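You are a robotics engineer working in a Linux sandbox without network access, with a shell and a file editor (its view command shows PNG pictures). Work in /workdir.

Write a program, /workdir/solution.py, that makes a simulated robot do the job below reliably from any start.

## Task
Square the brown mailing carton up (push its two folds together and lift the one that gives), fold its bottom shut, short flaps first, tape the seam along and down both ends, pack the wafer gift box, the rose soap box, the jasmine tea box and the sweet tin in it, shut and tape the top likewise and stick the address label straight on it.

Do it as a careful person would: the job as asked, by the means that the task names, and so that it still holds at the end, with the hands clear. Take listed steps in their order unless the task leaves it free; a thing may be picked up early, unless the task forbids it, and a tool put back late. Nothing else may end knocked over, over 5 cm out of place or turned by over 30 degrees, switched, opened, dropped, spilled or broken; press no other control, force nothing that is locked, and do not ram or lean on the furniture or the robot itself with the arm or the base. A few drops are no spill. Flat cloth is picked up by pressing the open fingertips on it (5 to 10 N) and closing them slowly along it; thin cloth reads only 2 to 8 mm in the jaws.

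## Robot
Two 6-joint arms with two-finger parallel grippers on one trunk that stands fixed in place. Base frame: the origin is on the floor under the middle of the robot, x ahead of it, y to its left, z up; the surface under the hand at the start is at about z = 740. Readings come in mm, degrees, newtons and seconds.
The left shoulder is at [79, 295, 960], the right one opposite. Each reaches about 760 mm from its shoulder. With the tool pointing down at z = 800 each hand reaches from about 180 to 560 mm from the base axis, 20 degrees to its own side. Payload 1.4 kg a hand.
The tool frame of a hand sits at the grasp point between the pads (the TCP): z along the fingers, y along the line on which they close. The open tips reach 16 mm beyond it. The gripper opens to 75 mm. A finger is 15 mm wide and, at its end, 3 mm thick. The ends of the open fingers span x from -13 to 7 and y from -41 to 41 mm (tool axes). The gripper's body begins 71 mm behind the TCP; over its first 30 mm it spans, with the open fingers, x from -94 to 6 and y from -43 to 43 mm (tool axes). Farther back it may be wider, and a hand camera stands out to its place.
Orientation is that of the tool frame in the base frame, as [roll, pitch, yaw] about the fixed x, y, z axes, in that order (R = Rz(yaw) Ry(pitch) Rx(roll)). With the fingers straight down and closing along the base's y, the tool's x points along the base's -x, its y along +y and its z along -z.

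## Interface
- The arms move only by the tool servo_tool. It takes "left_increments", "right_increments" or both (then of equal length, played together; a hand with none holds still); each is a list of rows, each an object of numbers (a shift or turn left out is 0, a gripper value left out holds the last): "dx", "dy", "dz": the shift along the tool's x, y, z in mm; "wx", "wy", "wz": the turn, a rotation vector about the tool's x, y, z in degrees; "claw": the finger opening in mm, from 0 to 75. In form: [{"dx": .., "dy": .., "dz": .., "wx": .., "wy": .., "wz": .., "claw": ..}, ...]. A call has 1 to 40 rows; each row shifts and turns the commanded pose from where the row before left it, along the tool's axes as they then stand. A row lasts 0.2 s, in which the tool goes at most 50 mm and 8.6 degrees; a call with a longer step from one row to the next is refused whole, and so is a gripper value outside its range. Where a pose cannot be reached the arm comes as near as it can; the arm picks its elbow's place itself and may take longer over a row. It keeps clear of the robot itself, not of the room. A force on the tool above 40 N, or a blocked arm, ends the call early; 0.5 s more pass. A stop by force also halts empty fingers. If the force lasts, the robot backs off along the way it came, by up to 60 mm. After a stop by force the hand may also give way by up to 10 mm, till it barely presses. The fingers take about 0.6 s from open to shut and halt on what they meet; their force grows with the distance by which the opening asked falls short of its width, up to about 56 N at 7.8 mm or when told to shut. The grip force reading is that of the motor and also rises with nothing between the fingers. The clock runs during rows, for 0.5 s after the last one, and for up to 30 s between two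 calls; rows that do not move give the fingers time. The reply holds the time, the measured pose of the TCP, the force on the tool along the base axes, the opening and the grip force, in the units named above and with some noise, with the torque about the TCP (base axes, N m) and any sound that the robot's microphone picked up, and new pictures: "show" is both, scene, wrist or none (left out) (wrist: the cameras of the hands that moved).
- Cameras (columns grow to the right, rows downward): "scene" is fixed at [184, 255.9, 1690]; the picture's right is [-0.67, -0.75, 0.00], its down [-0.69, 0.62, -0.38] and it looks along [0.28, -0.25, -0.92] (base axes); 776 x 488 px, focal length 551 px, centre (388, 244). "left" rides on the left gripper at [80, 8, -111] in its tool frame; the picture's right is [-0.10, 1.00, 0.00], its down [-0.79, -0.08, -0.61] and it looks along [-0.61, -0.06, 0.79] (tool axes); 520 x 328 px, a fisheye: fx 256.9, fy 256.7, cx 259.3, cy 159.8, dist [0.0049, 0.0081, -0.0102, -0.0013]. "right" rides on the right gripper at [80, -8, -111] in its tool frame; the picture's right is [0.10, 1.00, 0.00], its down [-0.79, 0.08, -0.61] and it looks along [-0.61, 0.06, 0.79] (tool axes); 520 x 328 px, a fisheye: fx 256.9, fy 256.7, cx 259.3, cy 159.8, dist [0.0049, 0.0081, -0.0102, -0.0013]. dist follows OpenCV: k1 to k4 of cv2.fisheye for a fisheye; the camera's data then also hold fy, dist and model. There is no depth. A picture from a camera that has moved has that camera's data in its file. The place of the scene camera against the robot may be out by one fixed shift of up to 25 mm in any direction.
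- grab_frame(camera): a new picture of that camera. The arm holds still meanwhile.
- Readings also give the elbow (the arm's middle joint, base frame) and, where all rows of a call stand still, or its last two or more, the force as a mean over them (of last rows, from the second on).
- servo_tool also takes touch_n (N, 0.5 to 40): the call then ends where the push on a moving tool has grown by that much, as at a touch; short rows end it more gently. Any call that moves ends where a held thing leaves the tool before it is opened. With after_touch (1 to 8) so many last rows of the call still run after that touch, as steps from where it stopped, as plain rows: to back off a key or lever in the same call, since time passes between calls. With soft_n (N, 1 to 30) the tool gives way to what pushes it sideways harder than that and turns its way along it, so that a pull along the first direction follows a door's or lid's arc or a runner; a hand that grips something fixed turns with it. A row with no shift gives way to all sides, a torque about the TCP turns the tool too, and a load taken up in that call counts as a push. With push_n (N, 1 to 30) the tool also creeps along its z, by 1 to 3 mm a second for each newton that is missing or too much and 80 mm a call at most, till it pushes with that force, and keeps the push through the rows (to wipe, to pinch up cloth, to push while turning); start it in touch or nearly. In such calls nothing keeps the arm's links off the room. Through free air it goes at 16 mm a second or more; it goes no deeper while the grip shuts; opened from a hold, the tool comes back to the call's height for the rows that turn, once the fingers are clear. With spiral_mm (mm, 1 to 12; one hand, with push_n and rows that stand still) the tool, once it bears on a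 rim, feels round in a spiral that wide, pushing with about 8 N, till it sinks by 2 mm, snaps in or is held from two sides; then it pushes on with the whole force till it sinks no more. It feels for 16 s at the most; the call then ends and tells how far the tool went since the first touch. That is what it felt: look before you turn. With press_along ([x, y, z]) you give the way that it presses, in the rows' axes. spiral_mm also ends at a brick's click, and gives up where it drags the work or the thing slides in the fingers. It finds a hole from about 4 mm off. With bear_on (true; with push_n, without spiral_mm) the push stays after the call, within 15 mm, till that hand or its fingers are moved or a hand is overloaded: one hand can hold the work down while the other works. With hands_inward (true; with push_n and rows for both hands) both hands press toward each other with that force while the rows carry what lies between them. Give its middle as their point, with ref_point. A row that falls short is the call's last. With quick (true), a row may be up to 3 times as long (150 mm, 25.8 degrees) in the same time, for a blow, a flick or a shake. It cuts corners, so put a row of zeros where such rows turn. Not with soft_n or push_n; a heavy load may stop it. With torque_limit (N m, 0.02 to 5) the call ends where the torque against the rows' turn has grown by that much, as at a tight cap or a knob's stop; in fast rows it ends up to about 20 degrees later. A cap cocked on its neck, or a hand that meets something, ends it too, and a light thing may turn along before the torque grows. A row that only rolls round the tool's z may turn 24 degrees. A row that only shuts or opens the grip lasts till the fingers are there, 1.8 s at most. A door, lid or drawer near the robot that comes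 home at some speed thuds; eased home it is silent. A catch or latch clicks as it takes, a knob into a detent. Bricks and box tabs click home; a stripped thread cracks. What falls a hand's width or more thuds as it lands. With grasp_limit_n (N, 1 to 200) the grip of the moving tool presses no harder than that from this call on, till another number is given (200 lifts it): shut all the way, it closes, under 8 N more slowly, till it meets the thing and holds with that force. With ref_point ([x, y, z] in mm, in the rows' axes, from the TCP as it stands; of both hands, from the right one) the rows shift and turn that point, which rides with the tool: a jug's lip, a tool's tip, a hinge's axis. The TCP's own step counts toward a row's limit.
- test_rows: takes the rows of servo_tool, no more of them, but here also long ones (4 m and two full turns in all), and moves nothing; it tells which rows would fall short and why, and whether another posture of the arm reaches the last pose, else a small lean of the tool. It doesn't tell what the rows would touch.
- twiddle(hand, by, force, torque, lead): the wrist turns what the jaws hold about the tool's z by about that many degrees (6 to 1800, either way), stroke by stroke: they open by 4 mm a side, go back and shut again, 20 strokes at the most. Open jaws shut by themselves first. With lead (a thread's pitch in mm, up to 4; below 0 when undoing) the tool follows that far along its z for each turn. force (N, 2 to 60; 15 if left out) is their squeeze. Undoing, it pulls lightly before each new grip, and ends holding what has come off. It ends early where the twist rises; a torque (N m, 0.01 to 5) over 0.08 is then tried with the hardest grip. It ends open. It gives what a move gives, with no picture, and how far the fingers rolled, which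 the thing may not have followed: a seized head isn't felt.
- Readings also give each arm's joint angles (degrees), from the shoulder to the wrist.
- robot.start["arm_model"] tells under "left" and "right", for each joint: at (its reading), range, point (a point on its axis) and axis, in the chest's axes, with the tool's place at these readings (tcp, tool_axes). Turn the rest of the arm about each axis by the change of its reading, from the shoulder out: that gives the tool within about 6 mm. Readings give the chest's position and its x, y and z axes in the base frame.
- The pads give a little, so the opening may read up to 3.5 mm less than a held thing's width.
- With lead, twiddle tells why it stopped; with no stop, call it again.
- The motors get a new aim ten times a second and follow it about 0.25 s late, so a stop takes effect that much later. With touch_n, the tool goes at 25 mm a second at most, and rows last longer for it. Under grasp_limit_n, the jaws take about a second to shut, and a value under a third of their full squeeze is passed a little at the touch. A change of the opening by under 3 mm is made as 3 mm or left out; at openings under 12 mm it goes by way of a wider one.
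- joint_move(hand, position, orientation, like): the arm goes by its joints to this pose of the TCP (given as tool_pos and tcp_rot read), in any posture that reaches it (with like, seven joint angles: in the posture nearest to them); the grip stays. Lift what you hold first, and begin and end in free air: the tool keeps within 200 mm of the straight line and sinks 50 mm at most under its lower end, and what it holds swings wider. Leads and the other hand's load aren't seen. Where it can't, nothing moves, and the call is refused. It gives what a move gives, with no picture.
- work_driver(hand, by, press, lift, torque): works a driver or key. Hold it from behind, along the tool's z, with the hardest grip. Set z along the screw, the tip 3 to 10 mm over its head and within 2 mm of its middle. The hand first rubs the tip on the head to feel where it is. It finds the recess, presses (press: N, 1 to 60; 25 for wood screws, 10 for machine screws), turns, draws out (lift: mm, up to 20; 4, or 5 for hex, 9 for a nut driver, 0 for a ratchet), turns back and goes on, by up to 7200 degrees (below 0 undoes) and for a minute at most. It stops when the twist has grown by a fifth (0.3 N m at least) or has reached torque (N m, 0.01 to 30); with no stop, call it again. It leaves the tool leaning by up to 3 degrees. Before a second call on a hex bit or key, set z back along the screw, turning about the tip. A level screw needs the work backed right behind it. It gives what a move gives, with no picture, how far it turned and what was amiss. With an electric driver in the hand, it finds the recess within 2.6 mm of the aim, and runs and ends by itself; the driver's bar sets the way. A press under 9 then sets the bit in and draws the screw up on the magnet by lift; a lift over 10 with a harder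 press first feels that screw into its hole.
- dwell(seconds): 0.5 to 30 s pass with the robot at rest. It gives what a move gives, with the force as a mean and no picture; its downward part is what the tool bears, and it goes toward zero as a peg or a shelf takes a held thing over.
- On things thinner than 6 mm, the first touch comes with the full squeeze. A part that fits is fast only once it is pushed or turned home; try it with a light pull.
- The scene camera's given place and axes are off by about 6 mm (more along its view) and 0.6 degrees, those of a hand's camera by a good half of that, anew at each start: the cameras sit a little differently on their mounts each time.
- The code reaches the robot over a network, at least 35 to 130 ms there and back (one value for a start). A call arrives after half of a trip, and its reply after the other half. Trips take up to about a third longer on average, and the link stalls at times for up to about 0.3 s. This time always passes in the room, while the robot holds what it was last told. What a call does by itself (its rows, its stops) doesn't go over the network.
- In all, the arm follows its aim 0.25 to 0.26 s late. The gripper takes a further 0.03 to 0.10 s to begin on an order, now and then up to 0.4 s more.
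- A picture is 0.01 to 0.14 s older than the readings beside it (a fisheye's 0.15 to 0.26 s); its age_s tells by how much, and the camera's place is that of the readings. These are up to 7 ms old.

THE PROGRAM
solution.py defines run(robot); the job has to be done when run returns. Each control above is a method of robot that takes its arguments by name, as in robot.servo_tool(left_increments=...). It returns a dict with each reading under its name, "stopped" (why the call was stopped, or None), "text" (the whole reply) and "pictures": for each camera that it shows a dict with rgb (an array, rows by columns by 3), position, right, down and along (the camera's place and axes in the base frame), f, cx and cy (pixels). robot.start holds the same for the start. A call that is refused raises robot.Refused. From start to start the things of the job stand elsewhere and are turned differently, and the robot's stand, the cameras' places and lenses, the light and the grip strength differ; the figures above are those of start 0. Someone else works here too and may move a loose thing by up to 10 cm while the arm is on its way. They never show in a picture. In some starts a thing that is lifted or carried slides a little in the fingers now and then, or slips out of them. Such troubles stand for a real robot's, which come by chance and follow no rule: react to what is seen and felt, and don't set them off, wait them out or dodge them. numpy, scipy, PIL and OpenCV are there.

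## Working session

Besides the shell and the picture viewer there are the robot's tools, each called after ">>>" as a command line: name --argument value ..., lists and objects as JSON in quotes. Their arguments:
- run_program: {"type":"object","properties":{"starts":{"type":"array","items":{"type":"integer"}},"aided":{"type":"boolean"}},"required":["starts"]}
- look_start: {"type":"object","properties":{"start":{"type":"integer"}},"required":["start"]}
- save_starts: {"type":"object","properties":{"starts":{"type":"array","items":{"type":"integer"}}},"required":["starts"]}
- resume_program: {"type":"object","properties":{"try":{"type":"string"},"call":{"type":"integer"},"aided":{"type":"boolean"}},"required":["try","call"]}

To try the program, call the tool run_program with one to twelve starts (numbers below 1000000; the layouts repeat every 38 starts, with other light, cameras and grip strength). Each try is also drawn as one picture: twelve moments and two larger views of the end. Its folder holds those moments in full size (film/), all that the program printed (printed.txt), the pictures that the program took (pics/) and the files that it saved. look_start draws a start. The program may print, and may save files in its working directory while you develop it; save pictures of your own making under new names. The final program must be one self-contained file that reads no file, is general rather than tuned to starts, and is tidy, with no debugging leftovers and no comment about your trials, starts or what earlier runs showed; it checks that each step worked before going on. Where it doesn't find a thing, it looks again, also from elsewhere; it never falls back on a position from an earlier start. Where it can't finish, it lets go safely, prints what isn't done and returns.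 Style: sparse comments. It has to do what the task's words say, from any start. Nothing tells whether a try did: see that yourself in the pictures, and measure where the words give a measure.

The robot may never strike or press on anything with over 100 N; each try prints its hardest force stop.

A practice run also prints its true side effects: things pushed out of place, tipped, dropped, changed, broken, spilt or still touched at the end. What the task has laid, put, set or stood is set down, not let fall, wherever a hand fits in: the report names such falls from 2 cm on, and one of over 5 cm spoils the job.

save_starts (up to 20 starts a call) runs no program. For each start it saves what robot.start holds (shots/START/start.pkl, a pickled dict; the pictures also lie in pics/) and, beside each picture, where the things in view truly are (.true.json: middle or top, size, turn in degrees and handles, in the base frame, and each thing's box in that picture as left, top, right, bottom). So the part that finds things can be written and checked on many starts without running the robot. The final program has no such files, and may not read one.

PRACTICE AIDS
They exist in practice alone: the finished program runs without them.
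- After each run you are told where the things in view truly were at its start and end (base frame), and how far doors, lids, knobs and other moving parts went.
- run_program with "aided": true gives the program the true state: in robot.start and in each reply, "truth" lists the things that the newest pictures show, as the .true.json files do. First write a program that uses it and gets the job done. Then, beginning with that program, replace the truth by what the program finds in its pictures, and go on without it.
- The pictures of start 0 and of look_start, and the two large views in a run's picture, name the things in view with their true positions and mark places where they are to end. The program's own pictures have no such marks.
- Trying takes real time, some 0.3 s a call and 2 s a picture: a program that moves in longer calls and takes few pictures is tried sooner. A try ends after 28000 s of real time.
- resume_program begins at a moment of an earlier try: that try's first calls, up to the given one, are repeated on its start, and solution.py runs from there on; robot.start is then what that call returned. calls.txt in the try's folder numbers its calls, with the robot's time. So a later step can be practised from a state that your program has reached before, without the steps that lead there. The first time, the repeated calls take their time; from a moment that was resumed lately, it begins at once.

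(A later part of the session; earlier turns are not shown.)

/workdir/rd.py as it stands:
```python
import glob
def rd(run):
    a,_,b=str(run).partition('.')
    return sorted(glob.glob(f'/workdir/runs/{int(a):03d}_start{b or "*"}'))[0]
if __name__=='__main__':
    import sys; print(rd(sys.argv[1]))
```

>>> run_program --starts '[27,4,8,2,14,16,7,15]' --aided true

```text
start 27: the program ran to its end; ended at 1136 s after 628 calls; force stops 0; side effects: none; picture: runs/064_start27/film.png
truly, at the start (base frame, mm): brown mailing carton middle [393.0, -112.0, 742.0], turned -87.0 degrees; wafer gift box middle [608.0, 229.0, 757.0], turned 62.0 degrees; brown mailing carton inside top [349.0, -114.0, 818.0], turned -87.0 degrees; rose soap box middle [608.0, -177.0, 755.0], turned 175.0 degrees; jasmine tea box middle [591.0, -55.0, 759.0], turned -50.0 degrees; sweet tin middle [630.0, -274.0, 757.0], turned 178.0 degrees; address label middle [343.0, 267.0, 815.0], turned -98.0 degrees; brown mailing carton back bottom flap middle [312.0, -266.0, 751.0], turned to 0.0 degrees (shut 90.0, open 0.0); brown mailing carton back wall middle [401.0, -262.0, 751.0], turned to 178.0 degrees (shut 90.0, open 0.0); brown mailing carton front bottom flap middle [305.0, -117.0, 742.0], turned to 0.0 degrees (shut 90.0, open 0.0); brown mailing carton left bottom flap middle [307.0, -86.0, 748.0], turned to 0.0 degrees (shut 90.0, open 0.0); label feeder middle [368.0, 263.0, 777.0], turned -98.0 degrees; brown mailing carton back top flap middle [489.0, -258.0, 751.0], turned to 0.0 degrees (shut 90.0, open 0.0); brown mailing carton left wall middle [392.0, -82.0, 748.0], turned to 2.0 degrees (shut 90.0, open 0.0); brown mailing carton front top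 flap middle [482.0, -108.0, 742.0], turned to 0.0 degrees (shut 90.0, open 0.0); brown mailing carton left top flap middle [477.0, -78.0, 748.0], turned to 0.0 degrees (shut 90.0, open 0.0)
truly, at the end (base frame, mm): brown mailing carton middle [335.0, -72.0, 792.0], turned 103.0 degrees; address label middle [388.0, -58.0, 845.0], turned -166.0 degrees; label feeder middle [368.0, 263.0, 777.0], turned -98.0 degrees; red tape gun middle [443.0, -460.0, 769.0], turned 14.0 degrees; brown mailing carton left wall middle [434.0, -157.0, 792.0], turned to 88.9 degrees (shut 90.0, open 0.0); brown mailing carton left top flap middle [425.0, -120.0, 839.0], turned to 90.0 degrees (shut 90.0, open 0.0); brown mailing carton front top flap middle [372.0, -63.0, 843.0], turned to 90.3 degrees (shut 90.0, open 0.0); yellow t-shirt middle [580.0, 628.0, 762.0], its own corners (two of the hem, then the upper outer ends) [[530.0, 605.0, 743.0], [584.0, 634.0, 742.0], [613.0, 566.0, 741.0], [537.0, 743.0, 741.0]], the middle of its top edge [626.0, 663.0, 742.0], 22% lying open; brown mailing carton right wall middle [384.0, 51.0, 792.0], turned to 88.9 degrees (shut 90.0, open 0.0); brown mailing carton back top flap middle [446.0, -43.0, 843.0], turned to 90.2 degrees (shut 90.0, open 0.0); brown mailing carton right top flap middle [394.0, 14.0, 839.0], turned to 90.0 degrees (shut 90.0, open 0.0)
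truly, parts that move: brown mailing carton back bottom flap turns from 90 (shut) to 0 (open) degrees: 0 at the start, -19.3 to 90.3 on the way, 90 at the end; brown mailing carton back wall turns from 90 (shut) to 0 (open) degrees: 178 at the start, 45 to 178 on the way, 91.1 at the end; brown mailing carton front bottom flap turns from 90 (shut) to 0 (open) degrees: 0 at the start, 0 to 90.3 on the way, 90 at the end; brown mailing carton left bottom flap turns from 90 (shut) to 0 (open) degrees: 0 at the start, 0 to 144.9 on the way, 89.7 at the end; brown mailing carton back top flap turns from 90 (shut) to 0 (open) degrees: 0 at the start, -19.3 to 90.3 on the way, 90.2 at the end; brown mailing carton left wall turns from 90 (shut) to 0 (open) degrees: 2 at the start, 2 to 135 on the way, 88.9 at the end; brown mailing carton front top flap turns from 90 (shut) to 0 (open) degrees: 0 at the start, -0.3 to 90.3 on the way, 90.3 at the end; brown mailing carton left top flap turns from 90 (shut) to 0 (open) degrees: 0 at the start, -1 to 134.3 on the way, 90 at the end

start 4: the program ran to its end; ended at 1168 s after 644 calls; force stops 0; side effects: none; picture: runs/064_start4/film.png
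truly, at the start (base frame, mm): wafer gift box middle [492.0, 330.0, 757.0], turned -74.0 degrees; brown mailing carton inside top [406.0, 90.0, 818.0], turned -99.0 degrees; rose soap box middle [676.0, 389.0, 755.0], turned -162.0 degrees; jasmine tea box middle [601.0, 262.0, 759.0], turned -59.0 degrees; sweet tin middle [631.0, -37.0, 757.0], turned 40.0 degrees; address label middle [336.0, 319.0, 815.0], turned -71.0 degrees; brown mailing carton back bottom flap middle [339.0, -51.0, 751.0], turned to 0.0 degrees (shut 90.0, open 0.0); brown mailing carton right bottom flap middle [338.0, -82.0, 744.0], turned to -0.0 degrees (shut 90.0, open 0.0); brown mailing carton back wall middle [427.0, -65.0, 751.0], turned to 178.0 degrees (shut 90.0, open 0.0); brown mailing carton front bottom flap middle [362.0, 97.0, 742.0], turned to 0.0 degrees (shut 90.0, open 0.0); brown mailing carton left bottom flap middle [371.0, 126.0, 748.0], turned to 0.0 degrees (shut 90.0, open 0.0); brown mailing carton left wall middle [455.0, 113.0, 748.0], turned to 2.0 degrees (shut 90.0, open 0.0); brown mailing carton back top flap middle [514.0, -79.0, 751.0], turned to 0.0 degrees (shut 90.0, open 0.0); label feeder middle [361.0, 327.0, 777.0], turned -71.0 degrees; brown mailing carton front top flap middle [538.0, 69.0, 742.0], turned to 0.0 degrees (shut 90.0, open 0.0); brown mailing carton left top flap middle [538.0, 99.0, 748.0], turned to 0.0 degrees (shut 90.0, open 0.0)
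truly, at the end (base frame, mm): brown mailing carton middle [338.0, -75.0, 792.0], turned 105.0 degrees; address label middle [390.0, -62.0, 845.0], turned -166.0 degrees; label feeder middle [361.0, 327.0, 777.0], turned -71.0 degrees; brown mailing carton left wall middle [440.0, -156.0, 792.0], turned to 88.9 degrees (shut 90.0, open 0.0); brown mailing carton left top flap middle [429.0, -120.0, 839.0], turned to 90.0 degrees (shut 90.0, open 0.0); brown mailing carton front top flap middle [375.0, -65.0, 843.0], turned to 90.3 degrees (shut 90.0, open 0.0); red tape gun middle [589.0, -285.0, 769.0], turned 30.0 degrees; brown mailing carton right wall middle [384.0, 50.0, 792.0], turned to 88.9 degrees (shut 90.0, open 0.0); brown mailing carton back top flap middle [448.0, -42.0, 843.0], turned to 90.2 degrees (shut 90.0, open 0.0); brown mailing carton right top flap middle [394.0, 13.0, 839.0], turned to 90.0 degrees (shut 90.0, open 0.0)
truly, parts that move: brown mailing carton back bottom flap turns from 90 (shut) to 0 (open) degrees: 0 at the start, -17.9 to 90.3 on the way, 90 at the end; brown mailing carton right bottom flap turns from 90 (shut) to 0 (open) degrees: -0 at the start, -0.3 to 147.3 on the way, 89.7 at the end; brown mailing carton back wall turns from 90 (shut) to 0 (open) degrees: 178 at the start, 45 to 178 on the way, 91.1 at the end; brown mailing carton front bottom flap turns from 90 (shut) to 0 (open) degrees: 0 at the start, 0 to 90.3 on the way, 90 at the end; brown mailing carton left bottom flap turns from 90 (shut) to 0 (open) degrees: 0 at the start, 0 to 144.9 on the way, 89.8 at the end; brown mailing carton left wall turns from 90 (shut) to 0 (open) degrees: 2 at the start, 2 to 135 on the way, 88.9 at the end; brown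 mailing carton back top flap turns from 90 (shut) to 0 (open) degrees: 0 at the start, -17.9 to 90.3 on the way, 90.2 at the end; brown mailing carton front top flap turns from 90 (shut) to 0 (open) degrees: 0 at the start, 0 to 90.3 on the way, 90.3 at the end

start 8: the program ran to its end; ended at 457 s after 252 calls; force stops 0; side effects: none; picture: runs/064_start8/film.png
truly, at the start (base frame, mm): wafer gift box middle [562.0, 222.0, 757.0], turned 35.0 degrees; brown mailing carton inside top [303.0, 75.0, 818.0], turned -102.0 degrees; rose soap box middle [528.0, -236.0, 755.0], turned -178.0 degrees; jasmine tea box middle [536.0, -5.0, 759.0], turned -138.0 degrees; sweet tin middle [594.0, -145.0, 757.0], turned 17.0 degrees; address label middle [372.0, 271.0, 815.0], turned -82.0 degrees; label feeder middle [398.0, 275.0, 777.0], turned -82.0 degrees; red tape gun middle [347.0, -395.0, 769.0], turned -12.0 degrees; brown mailing carton left wall middle [353.0, 95.0, 748.0], turned to 2.0 degrees (shut 90.0, open 0.0); brown mailing carton left bottom flap middle [270.0, 113.0, 748.0], turned to 0.0 degrees (shut 90.0, open 0.0); brown mailing carton left top flap middle [436.0, 77.0, 748.0], turned to 0.0 degrees (shut 90.0, open 0.0); brown mailing carton front bottom flap middle [259.0, 84.0, 742.0], turned to 0.0 degrees (shut 90.0, open 0.0); brown mailing carton front top flap middle [433.0, 47.0, 742.0], turned to 0.0 degrees (shut 90.0, open 0.0); brown mailing carton back wall middle [315.0, -81.0, 751.0], turned to 178.0 degrees (shut 90.0, open 0.0); brown mailing carton back bottom flap middle [228.0, -62.0, 751.0], turned to 0.0 degrees (shut 90.0, open 0.0); brown mailing carton back top flap middle [401.0, -100.0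, 751.0], turned to 0.0 degrees (shut 90.0, open 0.0)
truly, at the end (base frame, mm): brown mailing carton middle [326.0, -85.0, 866.0], turned -71.0 degrees; wafer gift box middle [562.0, 222.0, 757.0], turned 35.0 degrees; brown mailing carton inside top [398.0, -60.0, 911.0], turned -71.0 degrees; rose soap box middle [528.0, -236.0, 755.0], turned -178.0 degrees; jasmine tea box middle [546.0, -350.0, 759.0], turned -119.0 degrees; sweet tin middle [594.0, -145.0, 757.0], turned 17.0 degrees; address label middle [372.0, 271.0, 815.0], turned -82.0 degrees; red tape gun middle [331.0, -287.0, 769.0], turned -45.0 degrees; brown mailing carton right wall middle [434.0, -161.0, 866.0], turned to 89.3 degrees (shut 90.0, open 0.0); brown mailing carton right top flap middle [434.0, -161.0, 782.0], turned to -0.0 degrees (shut 90.0, open 0.0); brown mailing carton front top flap middle [326.0, -85.0, 778.0], turned to 1.1 degrees (shut 90.0, open 0.0); brown mailing carton right bottom flap middle [421.0, -125.0, 915.0], turned to 87.9 degrees (shut 90.0, open 0.0); brown mailing carton front bottom flap middle [354.0, -75.0, 940.0], turned to 53.2 degrees (shut 90.0, open 0.0); label feeder middle [398.0, 275.0, 777.0], turned -82.0 degrees; brown mailing carton back bottom flap middle [442.0, -46.0, 940.0], turned to 53.3 degrees (shut 90.0, open 0.0); brown mailing carton left bottom flap middle [375.0, 4.0, 915.0], turned to 87.7 degrees (shut 90.0, open 0.0)
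truly, parts that move: brown mailing carton left wall turns from 90 (shut) to 0 (open) degrees: 2 at the start, 2 to 135 on the way, 89.3 at the end; brown mailing carton left bottom flap turns from 90 (shut) to 0 (open) degrees: 0 at the start, 0 to 144.3 on the way, 87.7 at the end; brown mailing carton left top flap turns from 90 (shut) to 0 (open) degrees: 0 at the start, 0 to 6.5 on the way, 1.3 at the end; brown mailing carton front bottom flap turns from 90 (shut) to 0 (open) degrees: 0 at the start, -0.1 to 90.3 on the way, 53.2 at the end; brown mailing carton front top flap turns from 90 (shut) to 0 (open) degrees: 0 at the start, 0 to 10.7 on the way, 1.1 at the end; brown mailing carton back wall turns from 90 (shut) to 0 (open) degrees: 178 at the start, 45 to 178 on the way, 90.4 at the end; brown mailing carton back bottom flap turns from 90 (shut) to 0 (open) degrees: 0 at the start, -19.7 to 90.3 on the way, 53.3 at the end; brown mailing carton back top flap turns from 90 (shut) to 0 (open) degrees: 0 at the start, -0.5 to 3 on the way, 2.5 at the end

start 2: the program ran to its end; ended at 1120 s after 626 calls; force stops 0; side effects: none; picture: runs/064_start2/film.png
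truly, at the start (base frame, mm): brown mailing carton middle [361.0, 17.0, 742.0], turned -87.0 degrees; wafer gift box middle [474.0, 210.0, 757.0], turned -13.0 degrees; brown mailing carton inside top [317.0, 15.0, 818.0], turned -87.0 degrees; rose soap box middle [538.0, -20.0, 755.0], turned -85.0 degrees; jasmine tea box middle [597.0, 94.0, 759.0], turned 45.0 degrees; sweet tin middle [561.0, -122.0, 757.0], turned -114.0 degrees; address label middle [279.0, 268.0, 815.0], turned -87.0 degrees; label feeder middle [305.0, 269.0, 777.0], turned -87.0 degrees; brown mailing carton back wall middle [368.0, -133.0, 751.0], turned to 178.0 degrees (shut 90.0, open 0.0); brown mailing carton back bottom flap middle [280.0, -137.0, 751.0], turned to 0.0 degrees (shut 90.0, open 0.0); brown mailing carton front bottom flap middle [272.0, 12.0, 742.0], turned to 0.0 degrees (shut 90.0, open 0.0); brown mailing carton left wall middle [360.0, 47.0, 748.0], turned to 2.0 degrees (shut 90.0, open 0.0); brown mailing carton left bottom flap middle [275.0, 43.0, 748.0], turned to 0.0 degrees (shut 90.0, open 0.0); brown mailing carton back top flap middle [457.0, -129.0, 751.0], turned to 0.0 degrees (shut 90.0, open 0.0); brown mailing carton left top flap middle [444.0, 51.0, 748.0], turned to 0.0 degrees (shut 90.0, open 0.0); brown mailing carton front top flap middle [450.0, 21.0, 742.0], turned to 0.0 degrees (shut 90.0, open 0.0)
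truly, at the end (base frame, mm): brown mailing carton middle [327.0, -37.0, 792.0], turned 104.0 degrees; address label middle [279.0, 268.0, 815.0], turned -87.0 degrees; red tape gun middle [555.0, -314.0, 769.0], turned 80.0 degrees; label feeder middle [305.0, 269.0, 777.0], turned -87.0 degrees; brown mailing carton left wall middle [427.0, -122.0, 792.0], turned to 88.9 degrees (shut 90.0, open 0.0); brown mailing carton left top flap middle [417.0, -85.0, 839.0], turned to 90.0 degrees (shut 90.0, open 0.0); brown mailing carton left bottom flap middle [417.0, -85.0, 745.0], turned to 89.7 degrees (shut 90.0, open 0.0); carton leaflet middle [758.0, -39.0, 873.0], turned -87.0 degrees; brown mailing carton back top flap middle [439.0, -7.0, 843.0], turned to 90.3 degrees (shut 90.0, open 0.0); brown mailing carton back wall middle [476.0, 2.0, 792.0], turned to 91.1 degrees (shut 90.0, open 0.0); brown mailing carton front top flap middle [365.0, -28.0, 843.0], turned to 90.3 degrees (shut 90.0, open 0.0); brown mailing carton right wall middle [377.0, 86.0, 792.0], turned to 88.9 degrees (shut 90.0, open 0.0); brown mailing carton right top flap middle [386.0, 49.0, 839.0], turned to 90.0 degrees (shut 90.0, open 0.0); yellow t-shirt middle [509.0, 700.0, 762.0], its own corners (two of the hem, then the upper outer ends) [[460.0, 674.0, 743.0], [513.0, 706.0, 742.0], [545.0, 640.0, 741.0], [460.0, 812.0, 741.0]], the middle of its top edge [553.0, 737.0, 742.0], 22% lying open
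truly, parts that move: brown mailing carton back wall turns from 90 (shut) to 0 (open) degrees: 178 at the start, 45 to 178 on the way, 91.1 at the end; brown mailing carton back bottom flap turns from 90 (shut) to 0 (open) degrees: 0 at the start, -20.5 to 90.3 on the way, 90.1 at the end; brown mailing carton front bottom flap turns from 90 (shut) to 0 (open) degrees: 0 at the start, 0 to 90.3 on the way, 90 at the end; brown mailing carton left wall turns from 90 (shut) to 0 (open) degrees: 2 at the start, 2 to 135 on the way, 88.9 at the end; brown mailing carton left bottom flap turns from 90 (shut) to 0 (open) degrees: 0 at the start, 0 to 145 on the way, 89.7 at the end; brown mailing carton back top flap turns from 90 (shut) to 0 (open) degrees: 0 at the start, -18.4 to 90.3 on the way, 90.3 at the end; brown mailing carton left top flap turns from 90 (shut) to 0 (open) degrees: 0 at the start, -0.2 to 134.3 on the way, 90 at the end; brown mailing carton front top flap turns from 90 (shut) to 0 (open) degrees: 0 at the start, 0 to 90.3 on the way, 90.3 at the end

start 14: the program ran to its end; ended at 417 s after 214 calls; force stops 0; side effects: none; picture: runs/064_start14/film.png
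truly, at the start (base frame, mm): wafer gift box middle [444.0, 327.0, 757.0], turned -89.0 degrees; brown mailing carton inside top [392.0, 16.0, 818.0], turned -103.0 degrees; rose soap box middle [619.0, 59.0, 755.0], turned 72.0 degrees; jasmine tea box middle [620.0, 340.0, 759.0], turned 113.0 degrees; sweet tin middle [690.0, -77.0, 757.0], turned -126.0 degrees; address label middle [292.0, 357.0, 815.0], turned -72.0 degrees; brown mailing carton back bottom flap middle [316.0, -120.0, 751.0], turned to 0.0 degrees (shut 90.0, open 0.0); label feeder middle [317.0, 365.0, 777.0], turned -72.0 degrees; brown mailing carton back wall middle [402.0, -140.0, 751.0], turned to 178.0 degrees (shut 90.0, open 0.0); brown mailing carton front bottom flap middle [349.0, 26.0, 742.0], turned to 0.0 degrees (shut 90.0, open 0.0); brown mailing carton left bottom flap middle [360.0, 55.0, 748.0], turned to 0.0 degrees (shut 90.0, open 0.0); brown mailing carton left wall middle [443.0, 36.0, 748.0], turned to 2.0 degrees (shut 90.0, open 0.0); brown mailing carton back top flap middle [489.0, -160.0, 751.0], turned to 0.0 degrees (shut 90.0, open 0.0); brown mailing carton front top flap middle [522.0, -14.0, 742.0], turned to 0.0 degrees (shut 90.0, open 0.0); brown mailing carton left top flap middle [525.0, 16.0, 748.0], turned to 0.0 degrees (shut 90.0, open 0.0); red tape gun middle [588.0, -256.0, 769.0], turned 6.0 degrees
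truly, at the end (base frame, mm): brown mailing carton middle [387.0, -130.0, 866.0], turned -49.0 degrees; wafer gift box middle [444.0, 327.0, 757.0], turned -89.0 degrees; brown mailing carton inside top [445.0, -79.0, 911.0], turned -49.0 degrees; rose soap box middle [619.0, 59.0, 755.0], turned 72.0 degrees; jasmine tea box middle [620.0, 340.0, 759.0], turned 113.0 degrees; sweet tin middle [690.0, -77.0, 757.0], turned -126.0 degrees; address label middle [292.0, 357.0, 815.0], turned -72.0 degrees; label feeder middle [317.0, 365.0, 777.0], turned -72.0 degrees; brown mailing carton front bottom flap middle [410.0, -110.0, 940.0], turned to 53.2 degrees (shut 90.0, open 0.0); brown mailing carton right bottom flap middle [493.0, -132.0, 914.0], turned to 88.8 degrees (shut 90.0, open 0.0); brown mailing carton right wall middle [517.0, -162.0, 866.0], turned to 87.4 degrees (shut 90.0, open 0.0); brown mailing carton front top flap middle [387.0, -129.0, 778.0], turned to 1.1 degrees (shut 90.0, open 0.0); brown mailing carton left bottom flap middle [401.0, -31.0, 914.0], turned to 88.9 degrees (shut 90.0, open 0.0); brown mailing carton back bottom flap middle [489.0, -49.0, 947.0], turned to 37.4 degrees (shut 90.0, open 0.0); red tape gun middle [631.0, -305.0, 769.0], turned 58.0 degrees; brown mailing carton left wall middle [377.0, -1.0, 866.0], turned to 87.4 degrees (shut 90.0, open 0.0)
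truly, parts that move: brown mailing carton back bottom flap turns from 90 (shut) to 0 (open) degrees: 0 at the start, -18.1 to 90.3 on the way, 37.4 at the end; brown mailing carton back wall turns from 90 (shut) to 0 (open) degrees: 178 at the start, 45 to 178 on the way, 92.6 at the end; brown mailing carton front bottom flap turns from 90 (shut) to 0 (open) degrees: 0 at the start, 0 to 90.4 on the way, 53.2 at the end; brown mailing carton left bottom flap turns from 90 (shut) to 0 (open) degrees: 0 at the start, 0 to 145.1 on the way, 88.9 at the end; brown mailing carton left wall turns from 90 (shut) to 0 (open) degrees: 2 at the start, 2 to 135 on the way, 87.4 at the end; brown mailing carton back top flap turns from 90 (shut) to 0 (open) degrees: 0 at the start, 0 to 3.6 on the way, 0.9 at the end; brown mailing carton front top flap turns from 90 (shut) to 0 (open) degrees: 0 at the start, -1.1 to 9.4 on the way, 1.1 at the end; brown mailing carton left top flap turns from 90 (shut) to 0 (open) degrees: 0 at the start, 0 to 4.2 on the way, 1.3 at the end

start 16: the program ran to its end; ended at 993 s after 687 calls; force stops 0; side effects: none; picture: runs/064_start16/film.png
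truly, at the start (base frame, mm): brown mailing carton middle [399.0, -41.0, 742.0], turned -84.0 degrees; wafer gift box middle [482.0, 168.0, 757.0], turned -56.0 degrees; brown mailing carton inside top [355.0, -46.0, 818.0], turned -84.0 degrees; rose soap box middle [600.0, -61.0, 755.0], turned 13.0 degrees; jasmine tea box middle [589.0, 115.0, 759.0], turned 99.0 degrees; sweet tin middle [617.0, -152.0, 757.0], turned -59.0 degrees; address label middle [284.0, 263.0, 815.0], turned -92.0 degrees; label feeder middle [310.0, 262.0, 777.0], turned -92.0 degrees; brown mailing carton back bottom flap middle [327.0, -200.0, 751.0], turned to 0.0 degrees (shut 90.0, open 0.0); brown mailing carton left wall middle [396.0, -11.0, 748.0], turned to 2.0 degrees (shut 90.0, open 0.0); brown mailing carton front bottom flap middle [311.0, -51.0, 742.0], turned to 0.0 degrees (shut 90.0, open 0.0); brown mailing carton back wall middle [416.0, -190.0, 751.0], turned to 178.0 degrees (shut 90.0, open 0.0); brown mailing carton left bottom flap middle [311.0, -21.0, 748.0], turned to 0.0 degrees (shut 90.0, open 0.0); brown mailing carton left top flap middle [480.0, -2.0, 748.0], turned to 0.0 degrees (shut 90.0, open 0.0); brown mailing carton front top flap middle [487.0, -31.0, 742.0], turned to 0.0 degrees (shut 90.0, open 0.0); brown mailing carton back top flap middle [504.0, -180.0, 751.0], turned to 0.0 degrees (shut 90.0, open 0.0)
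truly, at the end (base frame, mm): brown mailing carton middle [345.0, -65.0, 792.0], turned 112.0 degrees; wafer gift box middle [433.0, 19.0, 764.0], turned -66.0 degrees; brown mailing carton inside top [416.0, -37.0, 748.0], turned 112.0 degrees; rose soap box middle [600.0, -61.0, 755.0], turned 13.0 degrees; jasmine tea box middle [589.0, 115.0, 759.0], turned 99.0 degrees; sweet tin middle [617.0, -152.0, 757.0], turned -59.0 degrees; address label middle [284.0, 263.0, 815.0], turned -92.0 degrees; label feeder middle [310.0, 262.0, 777.0], turned -92.0 degrees; red tape gun middle [464.0, -376.0, 769.0], turned 48.0 degrees; brown mailing carton left top flap middle [455.0, -134.0, 877.0], turned to 1.1 degrees (shut 90.0, open 0.0); brown mailing carton front top flap middle [345.0, -65.0, 881.0], turned to 1.0 degrees (shut 90.0, open 0.0); brown mailing carton left wall middle [455.0, -135.0, 792.0], turned to 89.2 degrees (shut 90.0, open 0.0); brown mailing carton right top flap middle [377.0, 64.0, 877.0], turned to -0.0 degrees (shut 90.0, open 0.0); brown mailing carton right wall middle [377.0, 64.0, 792.0], turned to 89.2 degrees (shut 90.0, open 0.0); yellow t-shirt middle [554.0, 679.0, 762.0], its own corners (two of the hem, then the upper outer ends) [[505.0, 654.0, 743.0], [558.0, 685.0, 742.0], [589.0, 619.0, 741.0], [505.0, 792.0, 741.0]], the middle of its top edge [598.0, 716.0, 742.0], 22% lying open; brown mailing carton left bottom flap middle [441.0, -100.0, 745.0], turned to 89.7 degrees (shut 90.0, open 0.0)
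truly, parts that move: brown mailing carton back bottom flap turns from 90 (shut) to 0 (open) degrees: 0 at the start, -19.1 to 90.3 on the way, 90 at the end; brown mailing carton left wall turns from 90 (shut) to 0 (open) degrees: 2 at the start, 2 to 135 on the way, 89.2 at the end; brown mailing carton front bottom flap turns from 90 (shut) to 0 (open) degrees: 0 at the start, 0 to 90.3 on the way, 90 at the end; brown mailing carton back wall turns from 90 (shut) to 0 (open) degrees: 178 at the start, 45 to 178 on the way, 90.8 at the end; brown mailing carton left bottom flap turns from 90 (shut) to 0 (open) degrees: 0 at the start, 0 to 144.4 on the way, 89.7 at the end; brown mailing carton left top flap turns from 90 (shut) to 0 (open) degrees: 0 at the start, 0 to 10.6 on the way, 1.1 at the end; brown mailing carton front top flap turns from 90 (shut) to 0 (open) degrees: 0 at the start, 0 to 6.5 on the way, 1 at the end; brown mailing carton back top flap turns from 90 (shut) to 0 (open) degrees: 0 at the start, -19.4 to 1.7 on the way, -5.9 at the end

start 7: the program ran to its end; ended at 657 s after 360 calls; force stops 0; side effects: none; picture: runs/064_start7/film.png
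truly, at the start (base frame, mm): wafer gift box middle [737.0, 199.0, 757.0], turned -147.0 degrees; brown mailing carton inside top [350.0, -40.0, 818.0], turned -98.0 degrees; rose soap box middle [740.0, 75.0, 755.0], turned 64.0 degrees; jasmine tea box middle [661.0, 4.0, 759.0], turned -11.0 degrees; sweet tin middle [584.0, -119.0, 757.0], turned -170.0 degrees; address label middle [375.0, 191.0, 815.0], turned -119.0 degrees; brown mailing carton back bottom flap middle [285.0, -182.0, 751.0], turned to 0.0 degrees (shut 90.0, open 0.0); brown mailing carton back wall middle [372.0, -195.0, 751.0], turned to 178.0 degrees (shut 90.0, open 0.0); brown mailing carton front bottom flap middle [306.0, -34.0, 742.0], turned to 0.0 degrees (shut 90.0, open 0.0); brown mailing carton left bottom flap middle [314.0, -4.0, 748.0], turned to 0.0 degrees (shut 90.0, open 0.0); brown mailing carton left wall middle [398.0, -16.0, 748.0], turned to 2.0 degrees (shut 90.0, open 0.0); brown mailing carton back top flap middle [460.0, -207.0, 751.0], turned to 0.0 degrees (shut 90.0, open 0.0); brown mailing carton front top flap middle [482.0, -59.0, 742.0], turned to 0.0 degrees (shut 90.0, open 0.0); brown mailing carton left top flap middle [482.0, -29.0, 748.0], turned to 0.0 degrees (shut 90.0, open 0.0); label feeder middle [398.0, 178.0, 777.0], turned -119.0 degrees; red tape gun middle [395.0, -455.0, 769.0], turned -5.0 degrees
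truly, at the end (base frame, mm): brown mailing carton middle [348.0, -100.0, 792.0], turned 122.0 degrees; wafer gift box middle [415.0, -4.0, 764.0], turned 123.0 degrees; brown mailing carton inside top [413.0, -60.0, 748.0], turned 122.0 degrees; rose soap box middle [740.0, 75.0, 755.0], turned 64.0 degrees; jasmine tea box middle [661.0, 4.0, 759.0], turned -11.0 degrees; sweet tin middle [584.0, -119.0, 757.0], turned -170.0 degrees; address label middle [375.0, 191.0, 815.0], turned -119.0 degrees; red tape gun middle [539.0, -482.0, 769.0], turned -104.0 degrees; label feeder middle [398.0, 178.0, 777.0], turned -119.0 degrees; brown mailing carton left top flap middle [468.0, -148.0, 877.0], turned to 1.3 degrees (shut 90.0, open 0.0); brown mailing carton front top flap middle [348.0, -100.0, 881.0], turned to 1.2 degrees (shut 90.0, open 0.0); brown mailing carton left wall middle [468.0, -149.0, 792.0], turned to 88.5 degrees (shut 90.0, open 0.0); brown mailing carton right top flap middle [356.0, 33.0, 877.0], turned to -0.0 degrees (shut 90.0, open 0.0); brown mailing carton left bottom flap middle [447.0, -117.0, 746.0], turned to 90.0 degrees (shut 90.0, open 0.0); brown mailing carton front bottom flap middle [380.0, -80.0, 742.0], turned to 90.3 degrees (shut 90.0, open 0.0); brown mailing carton right wall middle [356.0, 33.0, 792.0], turned to 88.5 degrees (shut 90.0, open 0.0)
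truly, parts that move: brown mailing carton back bottom flap turns from 90 (shut) to 0 (open) degrees: 0 at the start, -19.6 to 90.3 on the way, 90.3 at the end; brown mailing carton back wall turns from 90 (shut) to 0 (open) degrees: 178 at the start, 45 to 178 on the way, 91.5 at the end; brown mailing carton front bottom flap turns from 90 (shut) to 0 (open) degrees: 0 at the start, -0.8 to 90.4 on the way, 90.3 at the end; brown mailing carton left bottom flap turns from 90 (shut) to 0 (open) degrees: 0 at the start, -0.1 to 144.2 on the way, 90 at the end; brown mailing carton left wall turns from 90 (shut) to 0 (open) degrees: 2 at the start, 2 to 135 on the way, 88.5 at the end; brown mailing carton back top flap turns from 90 (shut) to 0 (open) degrees: 0 at the start, -17.2 to 2.6 on the way, -3.2 at the end; brown mailing carton front top flap turns from 90 (shut) to 0 (open) degrees: 0 at the start, -0.1 to 8.1 on the way, 1.2 at the end; brown mailing carton left top flap turns from 90 (shut) to 0 (open) degrees: 0 at the start, 0 to 4.3 on the way, 1.3 at the end

start 15: the program ran to its end; ended at 1223 s after 701 calls; force stops 0; side effects: none; picture: runs/064_start15/film.png
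truly, at the start (base frame, mm): wafer gift box middle [673.0, 319.0, 757.0], turned -169.0 degrees; brown mailing carton inside top [458.0, 135.0, 818.0], turned -88.0 degrees; rose soap box middle [696.0, 52.0, 755.0], turned 82.0 degrees; jasmine tea box middle [728.0, 166.0, 759.0], turned -26.0 degrees; sweet tin middle [636.0, -153.0, 757.0], turned 18.0 degrees; address label middle [394.0, 349.0, 815.0], turned -59.0 degrees; brown mailing carton back bottom flap middle [419.0, -16.0, 751.0], turned to 0.0 degrees (shut 90.0, open 0.0); label feeder middle [416.0, 363.0, 777.0], turned -59.0 degrees; brown mailing carton left bottom flap middle [417.0, 164.0, 748.0], turned to 0.0 degrees (shut 90.0, open 0.0); brown mailing carton front bottom flap middle [414.0, 134.0, 742.0], turned to 0.0 degrees (shut 90.0, open 0.0); brown mailing carton back wall middle [508.0, -13.0, 751.0], turned to 178.0 degrees (shut 90.0, open 0.0); brown mailing carton left wall middle [502.0, 167.0, 748.0], turned to 2.0 degrees (shut 90.0, open 0.0); brown mailing carton back top flap middle [597.0, -10.0, 751.0], turned to 0.0 degrees (shut 90.0, open 0.0); brown mailing carton left top flap middle [587.0, 170.0, 748.0], turned to 0.0 degrees (shut 90.0, open 0.0); brown mailing carton front top flap middle [592.0, 140.0, 742.0], turned to 0.0 degrees (shut 90.0, open 0.0); red tape gun middle [636.0, -282.0, 769.0], turned 6.0 degrees
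truly, at the end (base frame, mm): brown mailing carton middle [357.0, -74.0, 792.0], turned 106.0 degrees; address label middle [406.0, -59.0, 845.0], turned -164.0 degrees; label feeder middle [416.0, 363.0, 777.0], turned -59.0 degrees; brown mailing carton left wall middle [460.0, -155.0, 792.0], turned to 88.9 degrees (shut 90.0, open 0.0); brown mailing carton left top flap middle [449.0, -118.0, 839.0], turned to 90.0 degrees (shut 90.0, open 0.0); brown mailing carton front top flap middle [394.0, -64.0, 843.0], turned to 90.3 degrees (shut 90.0, open 0.0); brown mailing carton right wall middle [401.0, 51.0, 792.0], turned to 88.9 degrees (shut 90.0, open 0.0); red tape gun middle [618.0, -286.0, 769.0], turned -1.0 degrees; brown mailing carton right top flap middle [412.0, 14.0, 839.0], turned to 90.0 degrees (shut 90.0, open 0.0); brown mailing carton back top flap middle [467.0, -40.0, 843.0], turned to 90.2 degrees (shut 90.0, open 0.0)
truly, parts that move: brown mailing carton back bottom flap turns from 90 (shut) to 0 (open) degrees: 0 at the start, -18.7 to 90.3 on the way, 90 at the end; brown mailing carton left bottom flap turns from 90 (shut) to 0 (open) degrees: 0 at the start, 0 to 143.9 on the way, 89.7 at the end; brown mailing carton front bottom flap turns from 90 (shut) to 0 (open) degrees: 0 at the start, 0 to 90.3 on the way, 90 at the end; brown mailing carton back wall turns from 90 (shut) to 0 (open) degrees: 178 at the start, 45 to 178 on the way, 91.1 at the end; brown mailing carton left wall turns from 90 (shut) to 0 (open) degrees: 2 at the start, 2 to 135 on the way, 88.9 at the end; brown mailing carton back top flap turns from 90 (shut) to 0 (open) degrees: 0 at the start, -18 to 90.3 on the way, 90.2 at the end; brown mailing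 carton left top flap turns from 90 (shut) to 0 (open) degrees: 0 at the start, -0.1 to 134.3 on the way, 90 at the end; brown mailing carton front top flap turns from 90 (shut) to 0 (open) degrees: 0 at the start, 0 to 90.3 on the way, 90.3 at the end
```

```bash
cd /workdir && cp -r src /tmp/src_064 && sh tr.sh 64 220; cat tr.sh s.sh o.sh
```

```text
## runs/64_start*:  steps, 
for d in runs/$1_start*; do echo "## $d: $(grep -c '^=== .* done' $d/out.txt) steps, $(grep '^=== end' $d/out.txt)"; grep -E "TROUBLE|Error|Traceback" $d/out.txt | cut -c1-${2:-170}; done
# s.sh RUN.START from to [width]
sh /workdir/o.sh $1 ${4:-150} | awk -v a=$2 -v b=$3 '/^#[0-9]/{n=substr($1,2)+0} n>=a&&n<=b' | sed 's/ \(rose\|wafer\|jasmine\|sweet\) [a-z]* *\[[^;]*;\?//g'
cat $(python3 /workdir/rd.py $1)/out.txt | grep -v "TEXT \['taken'\]" | sed 's/<module>.//; s/np.float64//g' | cut -c1-${2:-190}grep: runs/64_start*/out.txt: No such file or directory
grep: runs/64_start*/out.txt: No such file or directory
grep: runs/64_start*/out.txt: No such file or directory
```

```bash
cd /workdir && sh tr.sh 064 220
```

```text
## runs/064_start14: 4 steps, === end at call 214 (no readings)
=== TROUBLE in seal: the tape did not take [tack] at call 129
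=== TROUBLE in seal: the gun slipped out of the fingers [tack/take_gun/pick] at call 174
=== TROUBLE in seal: the long flaps are not down [fold_long] at call 204 (no readings)
=== TROUBLE in seal: no room or reach to turn the carton [turn/choose/choose] at call 214 (no readings)
## runs/064_start15: 16 steps, === end at call 701
=== TROUBLE in pack: the wafer gift box has been moved [pick/plan] at call 259 (no readings)
## runs/064_start16: 8 steps, === end at call 687 (no readings)
=== TROUBLE in pack: the rose soap box cannot be gripped [bring/pick] at call 357 (no readings)
=== TROUBLE in pack: the rose soap box cannot be gripped [bring/pick] at call 466 (no readings)
=== TROUBLE in pack: the rose soap box cannot be gripped [bring/pick] at call 575 (no readings)
=== TROUBLE in pack: the rose soap box cannot be gripped [bring/pick] at call 687 (no readings)
## runs/064_start2: 12 steps, === end at call 626
=== TROUBLE in square_up: the carton did not give [] at call 53
=== TROUBLE in pack: a pose was out of reach [pick/settle] at call 400
=== TROUBLE in seal: the gun slipped out of the fingers [tape/travel] at call 590
=== TROUBLE in seal: the gun slipped out of the fingers [tape/take_gun/pick] at call 626
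## runs/064_start27: 16 steps, === end at call 628
## runs/064_start4: 16 steps, === end at call 644
## runs/064_start7: 8 steps, === end at call 360 (no readings)
=== TROUBLE in seal: the tape did not take [tack] at call 135
=== TROUBLE in pack: no room or reach to move the rose soap box [bring/pick/plan/plan_shift] at call 344 (no readings)
=== TROUBLE in pack: no room or reach to move the rose soap box [bring/pick/plan/plan_shift] at call 352 (no readings)
=== TROUBLE in pack: no room or reach to move the rose soap box [bring/pick/plan/plan_shift] at call 360 (no readings)
## runs/064_start8: 4 steps, === end at call 252
=== TROUBLE in seal: a pose was out of reach [tack/take_gun/pick] at call 138
=== TROUBLE in seal: a pose was out of reach [tack/take_gun/pick] at call 176
=== TROUBLE in seal: a pose was out of reach [tack/take_gun/pick] at call 214
=== TROUBLE in seal: a pose was out of reach [tack/take_gun/pick] at call 252
```

```bash
cd /workdir && sh s.sh 64.8 88 142 200
```

```text
#88 pick/settle r t 181.1 [ 288 -399  774] e [-18   7   5] F [-2.8  0.4  5.3] op 56.0
#89 pick/grip r t 182.8 [ 289 -398  774] e [-17   7   5] F [-1.7  0.5  2.5] op 21.7
#90 bring/pick r t 184.1 [ 290 -400  830] e [-11   4  -3] F [-3.   0.2 -4.4] op 21.7
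#91 put/travel r t 185.8 [ 283 -259  832] e [-11   1  -1] F [ 0.4 -0.6 -5. ] op 21.7
#92 put/settle r t 187.1 [ 284 -260  788] e [-11   0   1] F [-0.8  0.7 -2.7] op 21.7
#93 bring/put r t 188.5 [ 277 -260  773] e [-18   0   1] F [ 0.  -1.4  2. ] op 21.7
#94 put/grip r t 189.6 [ 279 -259  773] e [-15   0   1] F [-0.8 -0.   1.7] op 55.6
#95 bring/put r t 190.8 [ 284 -259  839] e [-11   0  -4] F [-0.1  0.5 -0.7] op 55.6
    T bw=91 fbf=0 ftf=1 lbf=85 rbf=87 rtf=0 rw=88 c inside [405 -50 911] -70.0 ;
    T bw=91 fbf=0 ftf=1 lbf=85 rbf=87 rtf=0 rw=88 c inside [405 -50 911] -70.0 ;
    T bw=91 fbf=0 ftf=1 lbf=85 rbf=87 rtf=0 rw=88 c inside [405 -50 911] -70.0 ;
   gun [(122, 0.75, 52, 0)] [ 338 -285] -45 []
#99 park/travel r t 193.3 [ 293 -420  979] e [ 3  0 -6] F [-1.4  0.5  0. ] op 74.9
    T fbf=0 ftf=1 lbf=85 lw=88 rbf=87 rtf=0 rw=88 c inside [405 -50 911] -70.0 ;
    T fbf=0 ftf=1 lbf=85 lw=88 rbf=87 rtf=0 rw=88 c inside [405 -50 911] -70.0 ;
    T fbf=0 ftf=1 lbf=85 lw=88 rbf=87 rtf=0 rw=88 c inside [405 -50 911] -70.0 ;
   carton [(945, 0.91, 148, 0)] [409 -50] 19 [-1 -2 83 -1 86]
   chose fold the long flaps 20.2 (66 0) (1, 0.0s)
#103 fold_long/travel l t 196.7 [ 432  111 1002] e [-1 -2  2] F [2.  0.3 1. ] op 50.0
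#104 seal/fold_long l t 198.1 [444  68 980] e [-4 -2  0] F [-3.3 -0.3 -0.9] op 50.0
#105 fold_long/grip l t 199.2 [445  68 982] e [-3 -2  2] F [-0.8  0.2  0.5] op 2.4
#106 seal/fold_long l t 200.0 [445  68 982] e [-3 -2  2] F [-0.2  0.4  0.8] op 2.4
#107 fold_long/travel r t 202.6 [ 374  -71 1024] e [ 3 -6 -7] F [-3.2 -2.9 -1.7] op 74.9
#108 seal/fold_long r t 204.1 [362 -73 923] e [ 2 -5  4] F [-2.6 -1.1 -0.4] op 74.9
#109 seal/fold_long l t 207.2 [402  53 963] e [ 11 -13  41] F [-1.6  1.9  5.6] op 2.4
#110 seal/fold_long r t 208.5 [ 376  -69 1026] e [ 5 -5 -5] F [-1.6 -2.3 -2.8] op 74.9
#111 fold_long/travel r t 212.0 [ 330  -57 1026] e [ 4  0 -5] F [-2.  -0.8 -1.5] op 49.7
#112 seal/fold_long r t 213.2 [330 -57 986] e [4 0 0] F [0.1 0.6 1.1] op 49.7
#113 seal/fold_long r t 214.5 [340 -54 985] e [ 2 -1 -5] F [-2.   0.5 -0.3] op 29.7
#114 fold_long/push_flat l t 216.3 [398  51 963] e [32 21 24] F [4.3 3.6 3.5] op 2.4
#114 fold_long/push_flat r t 216.3 [364 -47 980] e [-30  -9 -11] F [-6.1 -4.   3.3] op 30.4
   near flap 25 8 0 -3
#115 fold_long/push_flat l t 217.4 [398  50 963] e [21 12 21] F [2.6 3.4 0. ] op 2.4
#115 fold_long/push_flat r t 217.4 [380 -42 965] e [-13   2  10] F [-2.8 -2.7  6. ] op 30.1
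   near flap 49 8 0 -3
#116 fold_long/push_flat l t 218.6 [400  51 963] e [ 9  2 18] F [2.  0.6 2.6] op 2.4
#116 fold_long/push_flat r t 218.6 [381 -41 948] e [ 2 12 27] F [-2.1 -0.9  7.5] op 30.1
   near flap 65 9 0 -2
#117 fold_long/push_flat l t 219.6 [400  52 963] e [ 3 -3 16] F [ 1.3 -0.5  1.6] op 2.4
#117 fold_long/push_flat r t 219.6 [379 -41 932] e [11 19 31] F [ 1.3 -0.2  9.8] op 29.7
   near flap 85 9 0 -1
#118 fold_long/push_flat l t 220.3 [397  52 960] e [ 0 -5 16] F [ 1.2 -0.4  2.5] op 2.4
#118 fold_long/push_flat r t 220.3 [378 -42 932] e [16 22 35] F [ 0.3  0.4 10.3] op 29.7
#119 fold_long/push_flat l t 221.4 [392  51 952] e [ 0 -4 16] F [ 1.1 -0.6  1.9] op 2.4
#119 fold_long/push_flat r t 221.4 [378 -42 932] e [16 22 35] F [-0.3  0.7  9.8] op 29.7
    T bbf=59 bw=91 fbf=90 ftf=1 lbf=90 ltf=1 lw=88 rbf=90 rw=88 c inside [404 -50 911] -70.0 ; sw
#121 seal/fold_long l t 223.8 [372  43 938] e [ 45 -23  53] F [-0.4  0.8  6.4] op 31.8
#122 seal/fold_long l t 227.3 [367  41 932] e [ 37 -38  56] F [ 0.2 -0.3 12.1] op 42.0
    T bbf=90 bw=91 fbf=90 ftf=3 lbf=90 ltf=1 lw=88 rbf=90 rw=88 c inside [402 -51 911] -70.0 ; sw
   shifted -3.552713678800501e-15
#124 seal/fold_long r t 231.3 [409 -49 930] e [11 20 39] F [ 1.   0.5 11.7] op 25.5
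    T bbf=90 btf=0 bw=91 fbf=90 lbf=90 ltf=1 lw=88 rbf=90 rw=88 c inside [403 -50 911] -70.0 ; sw
#126 seal/fold_long l t 235.6 [373  29 931] e [ 42 -42  64] F [ 0.  -0.1 13.7] op 36.0
#127 seal/fold_long r t 237.9 [ 468 -101  998] e [39 10 -4] F [3.2 0.8 0.3] op 25.5
    T bbf=90 bw=91 fbf=90 ftf=2 lbf=90 ltf=1 lw=88 rbf=90 rw=88 c inside [403 -50 911] -70.0 ; sw
#129 pick/travel r t 242.8 [ 286 -264  839] e [-2 -1 -1] F [ 0.6 -0.2  0.4] op 74.5
    T bbf=90 bw=91 fbf=90 ftf=2 lbf=90 ltf=1 lw=88 rbf=90 c inside [403 -50 911] -70.0 ; sweet ti
    T bbf=90 bw=91 fbf=90 ftf=2 lbf=90 ltf=1 lw=88 rbf=90 c inside [403 -50 911] -70.0 ; sweet ti
   gun [(51, 0.37, 39, 0), (50, 0.34, 39, 0), (25, 0.29, 12, 0)] [ 337 -282] -45 []
#132 park/travel l t 246.3 [289 418 982] e [-1 -2 -3] F [-0.2 -1.3 -1.2] op 74.9
#133 park/travel r t 250.9 [ 293 -420  982] e [ 3  0 -4] F [-1.   0.3 -1. ] op 74.5
    T bbf=53 fbf=53 ftf=1 lw=88 rbf=88 rtf=0 rw=88 c inside [404 -50 911] -70.0 ;
    T bbf=53 fbf=53 ftf=1 lw=88 rbf=88 rtf=0 rw=88 c inside [404 -50 911] -70.0 ;
    T bbf=53 fbf=53 ftf=1 lw=88 rbf=88 rtf=0 rw=88 c inside [404 -50 911] -70.0 ;
   gun [(276, 0.77, 67, 0)] [ 335 -285] -46 []
#137 pick/travel r t 255.6 [ 282 -264  839] e [-2 -2 -1] F [0.1 1.4 0.9] op 74.5
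#138 take_gun/pick r t 256.9 [ 282 -264  836] e [-3 -2 24] F [0.1 0.2 0.8] op 55.6
  TEXT ["right hand out of reach, approached as far as the arm can: row 1 (row 1: the arm would meet the robot's body; short by 10.0 mm and 0.0 degrees)"]
=== TROUBLE in seal: a pose was out of reach [tack/take_gun/pick] at call 138
#139 steps/let_go r t 257.7 [ 282 -264  836] e [-2 -2 -1] F [-0.4  0.6 -0.5] op 55.6
   chose back off 15.2 T(277,-255,900,-46) (1, 0.0s)
#140 steps/let_go r t 259.0 [ 279 -258  896] e [ 1 -2 -5] F [ 0.1 -0.8 -1.3] op 55.6
#141 steps/let_go l t 259.8 [289 418 982] e [-3 -2 -2] F [-0.9 -0.5 -0.4] op 74.9
#142 park/travel r t 264.3 [ 295 -418  980] e [ 5  2 -5] F [-1.1  1.1 -0.1] op 74.5
=== 4 seal ['bottom'] round at call 144
    T bbf=53 fbf=53 ftf=1 lw=88 rbf=88 rtf=0 rw=88 c inside [404 -50 911] -70.0 ;
    T bbf=53 fbf=53 ftf=1 lw=88 rbf=88 rtf=0 rw=88 c inside [404 -50 911] -70.0 ;
    T bbf=53 fbf=53 ftf=1 lw=88 rbf=88 rtf=0 rw=88 c inside [404 -50 911] -70.0 ;
   carton [(946, 0.89, 145, 8), (779, 0.8, 140, 6), (702, 0.77, 130, 7)] [407 -50] 19 [-1 53 86 51 80]
   gun [(275, 0.77, 67, 0)] [ 335 -284] -46 []
   wafer gift box [(102, 0.89, 65, 0)] [563 223] 34 []
   rose soap box [(79, 0.91, 76, 0)] [ 530 -235] 1 []
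   jasmine tea box [(110, 0.92, 71, 0)] [ 549 -349] 61 []
  
   feeder [(199, 0.9, 49, 0)] [400 275] 8 []
   carton [(947, 0.88, 145, 0)] [407 -50] 19 [-1 53 86 51 75]
   gun [(273, 0.76, 67, 0)] [ 335 -284] -46 []
   chose fold the long flaps 19.9 (66 0) (1, 0.0s)
```

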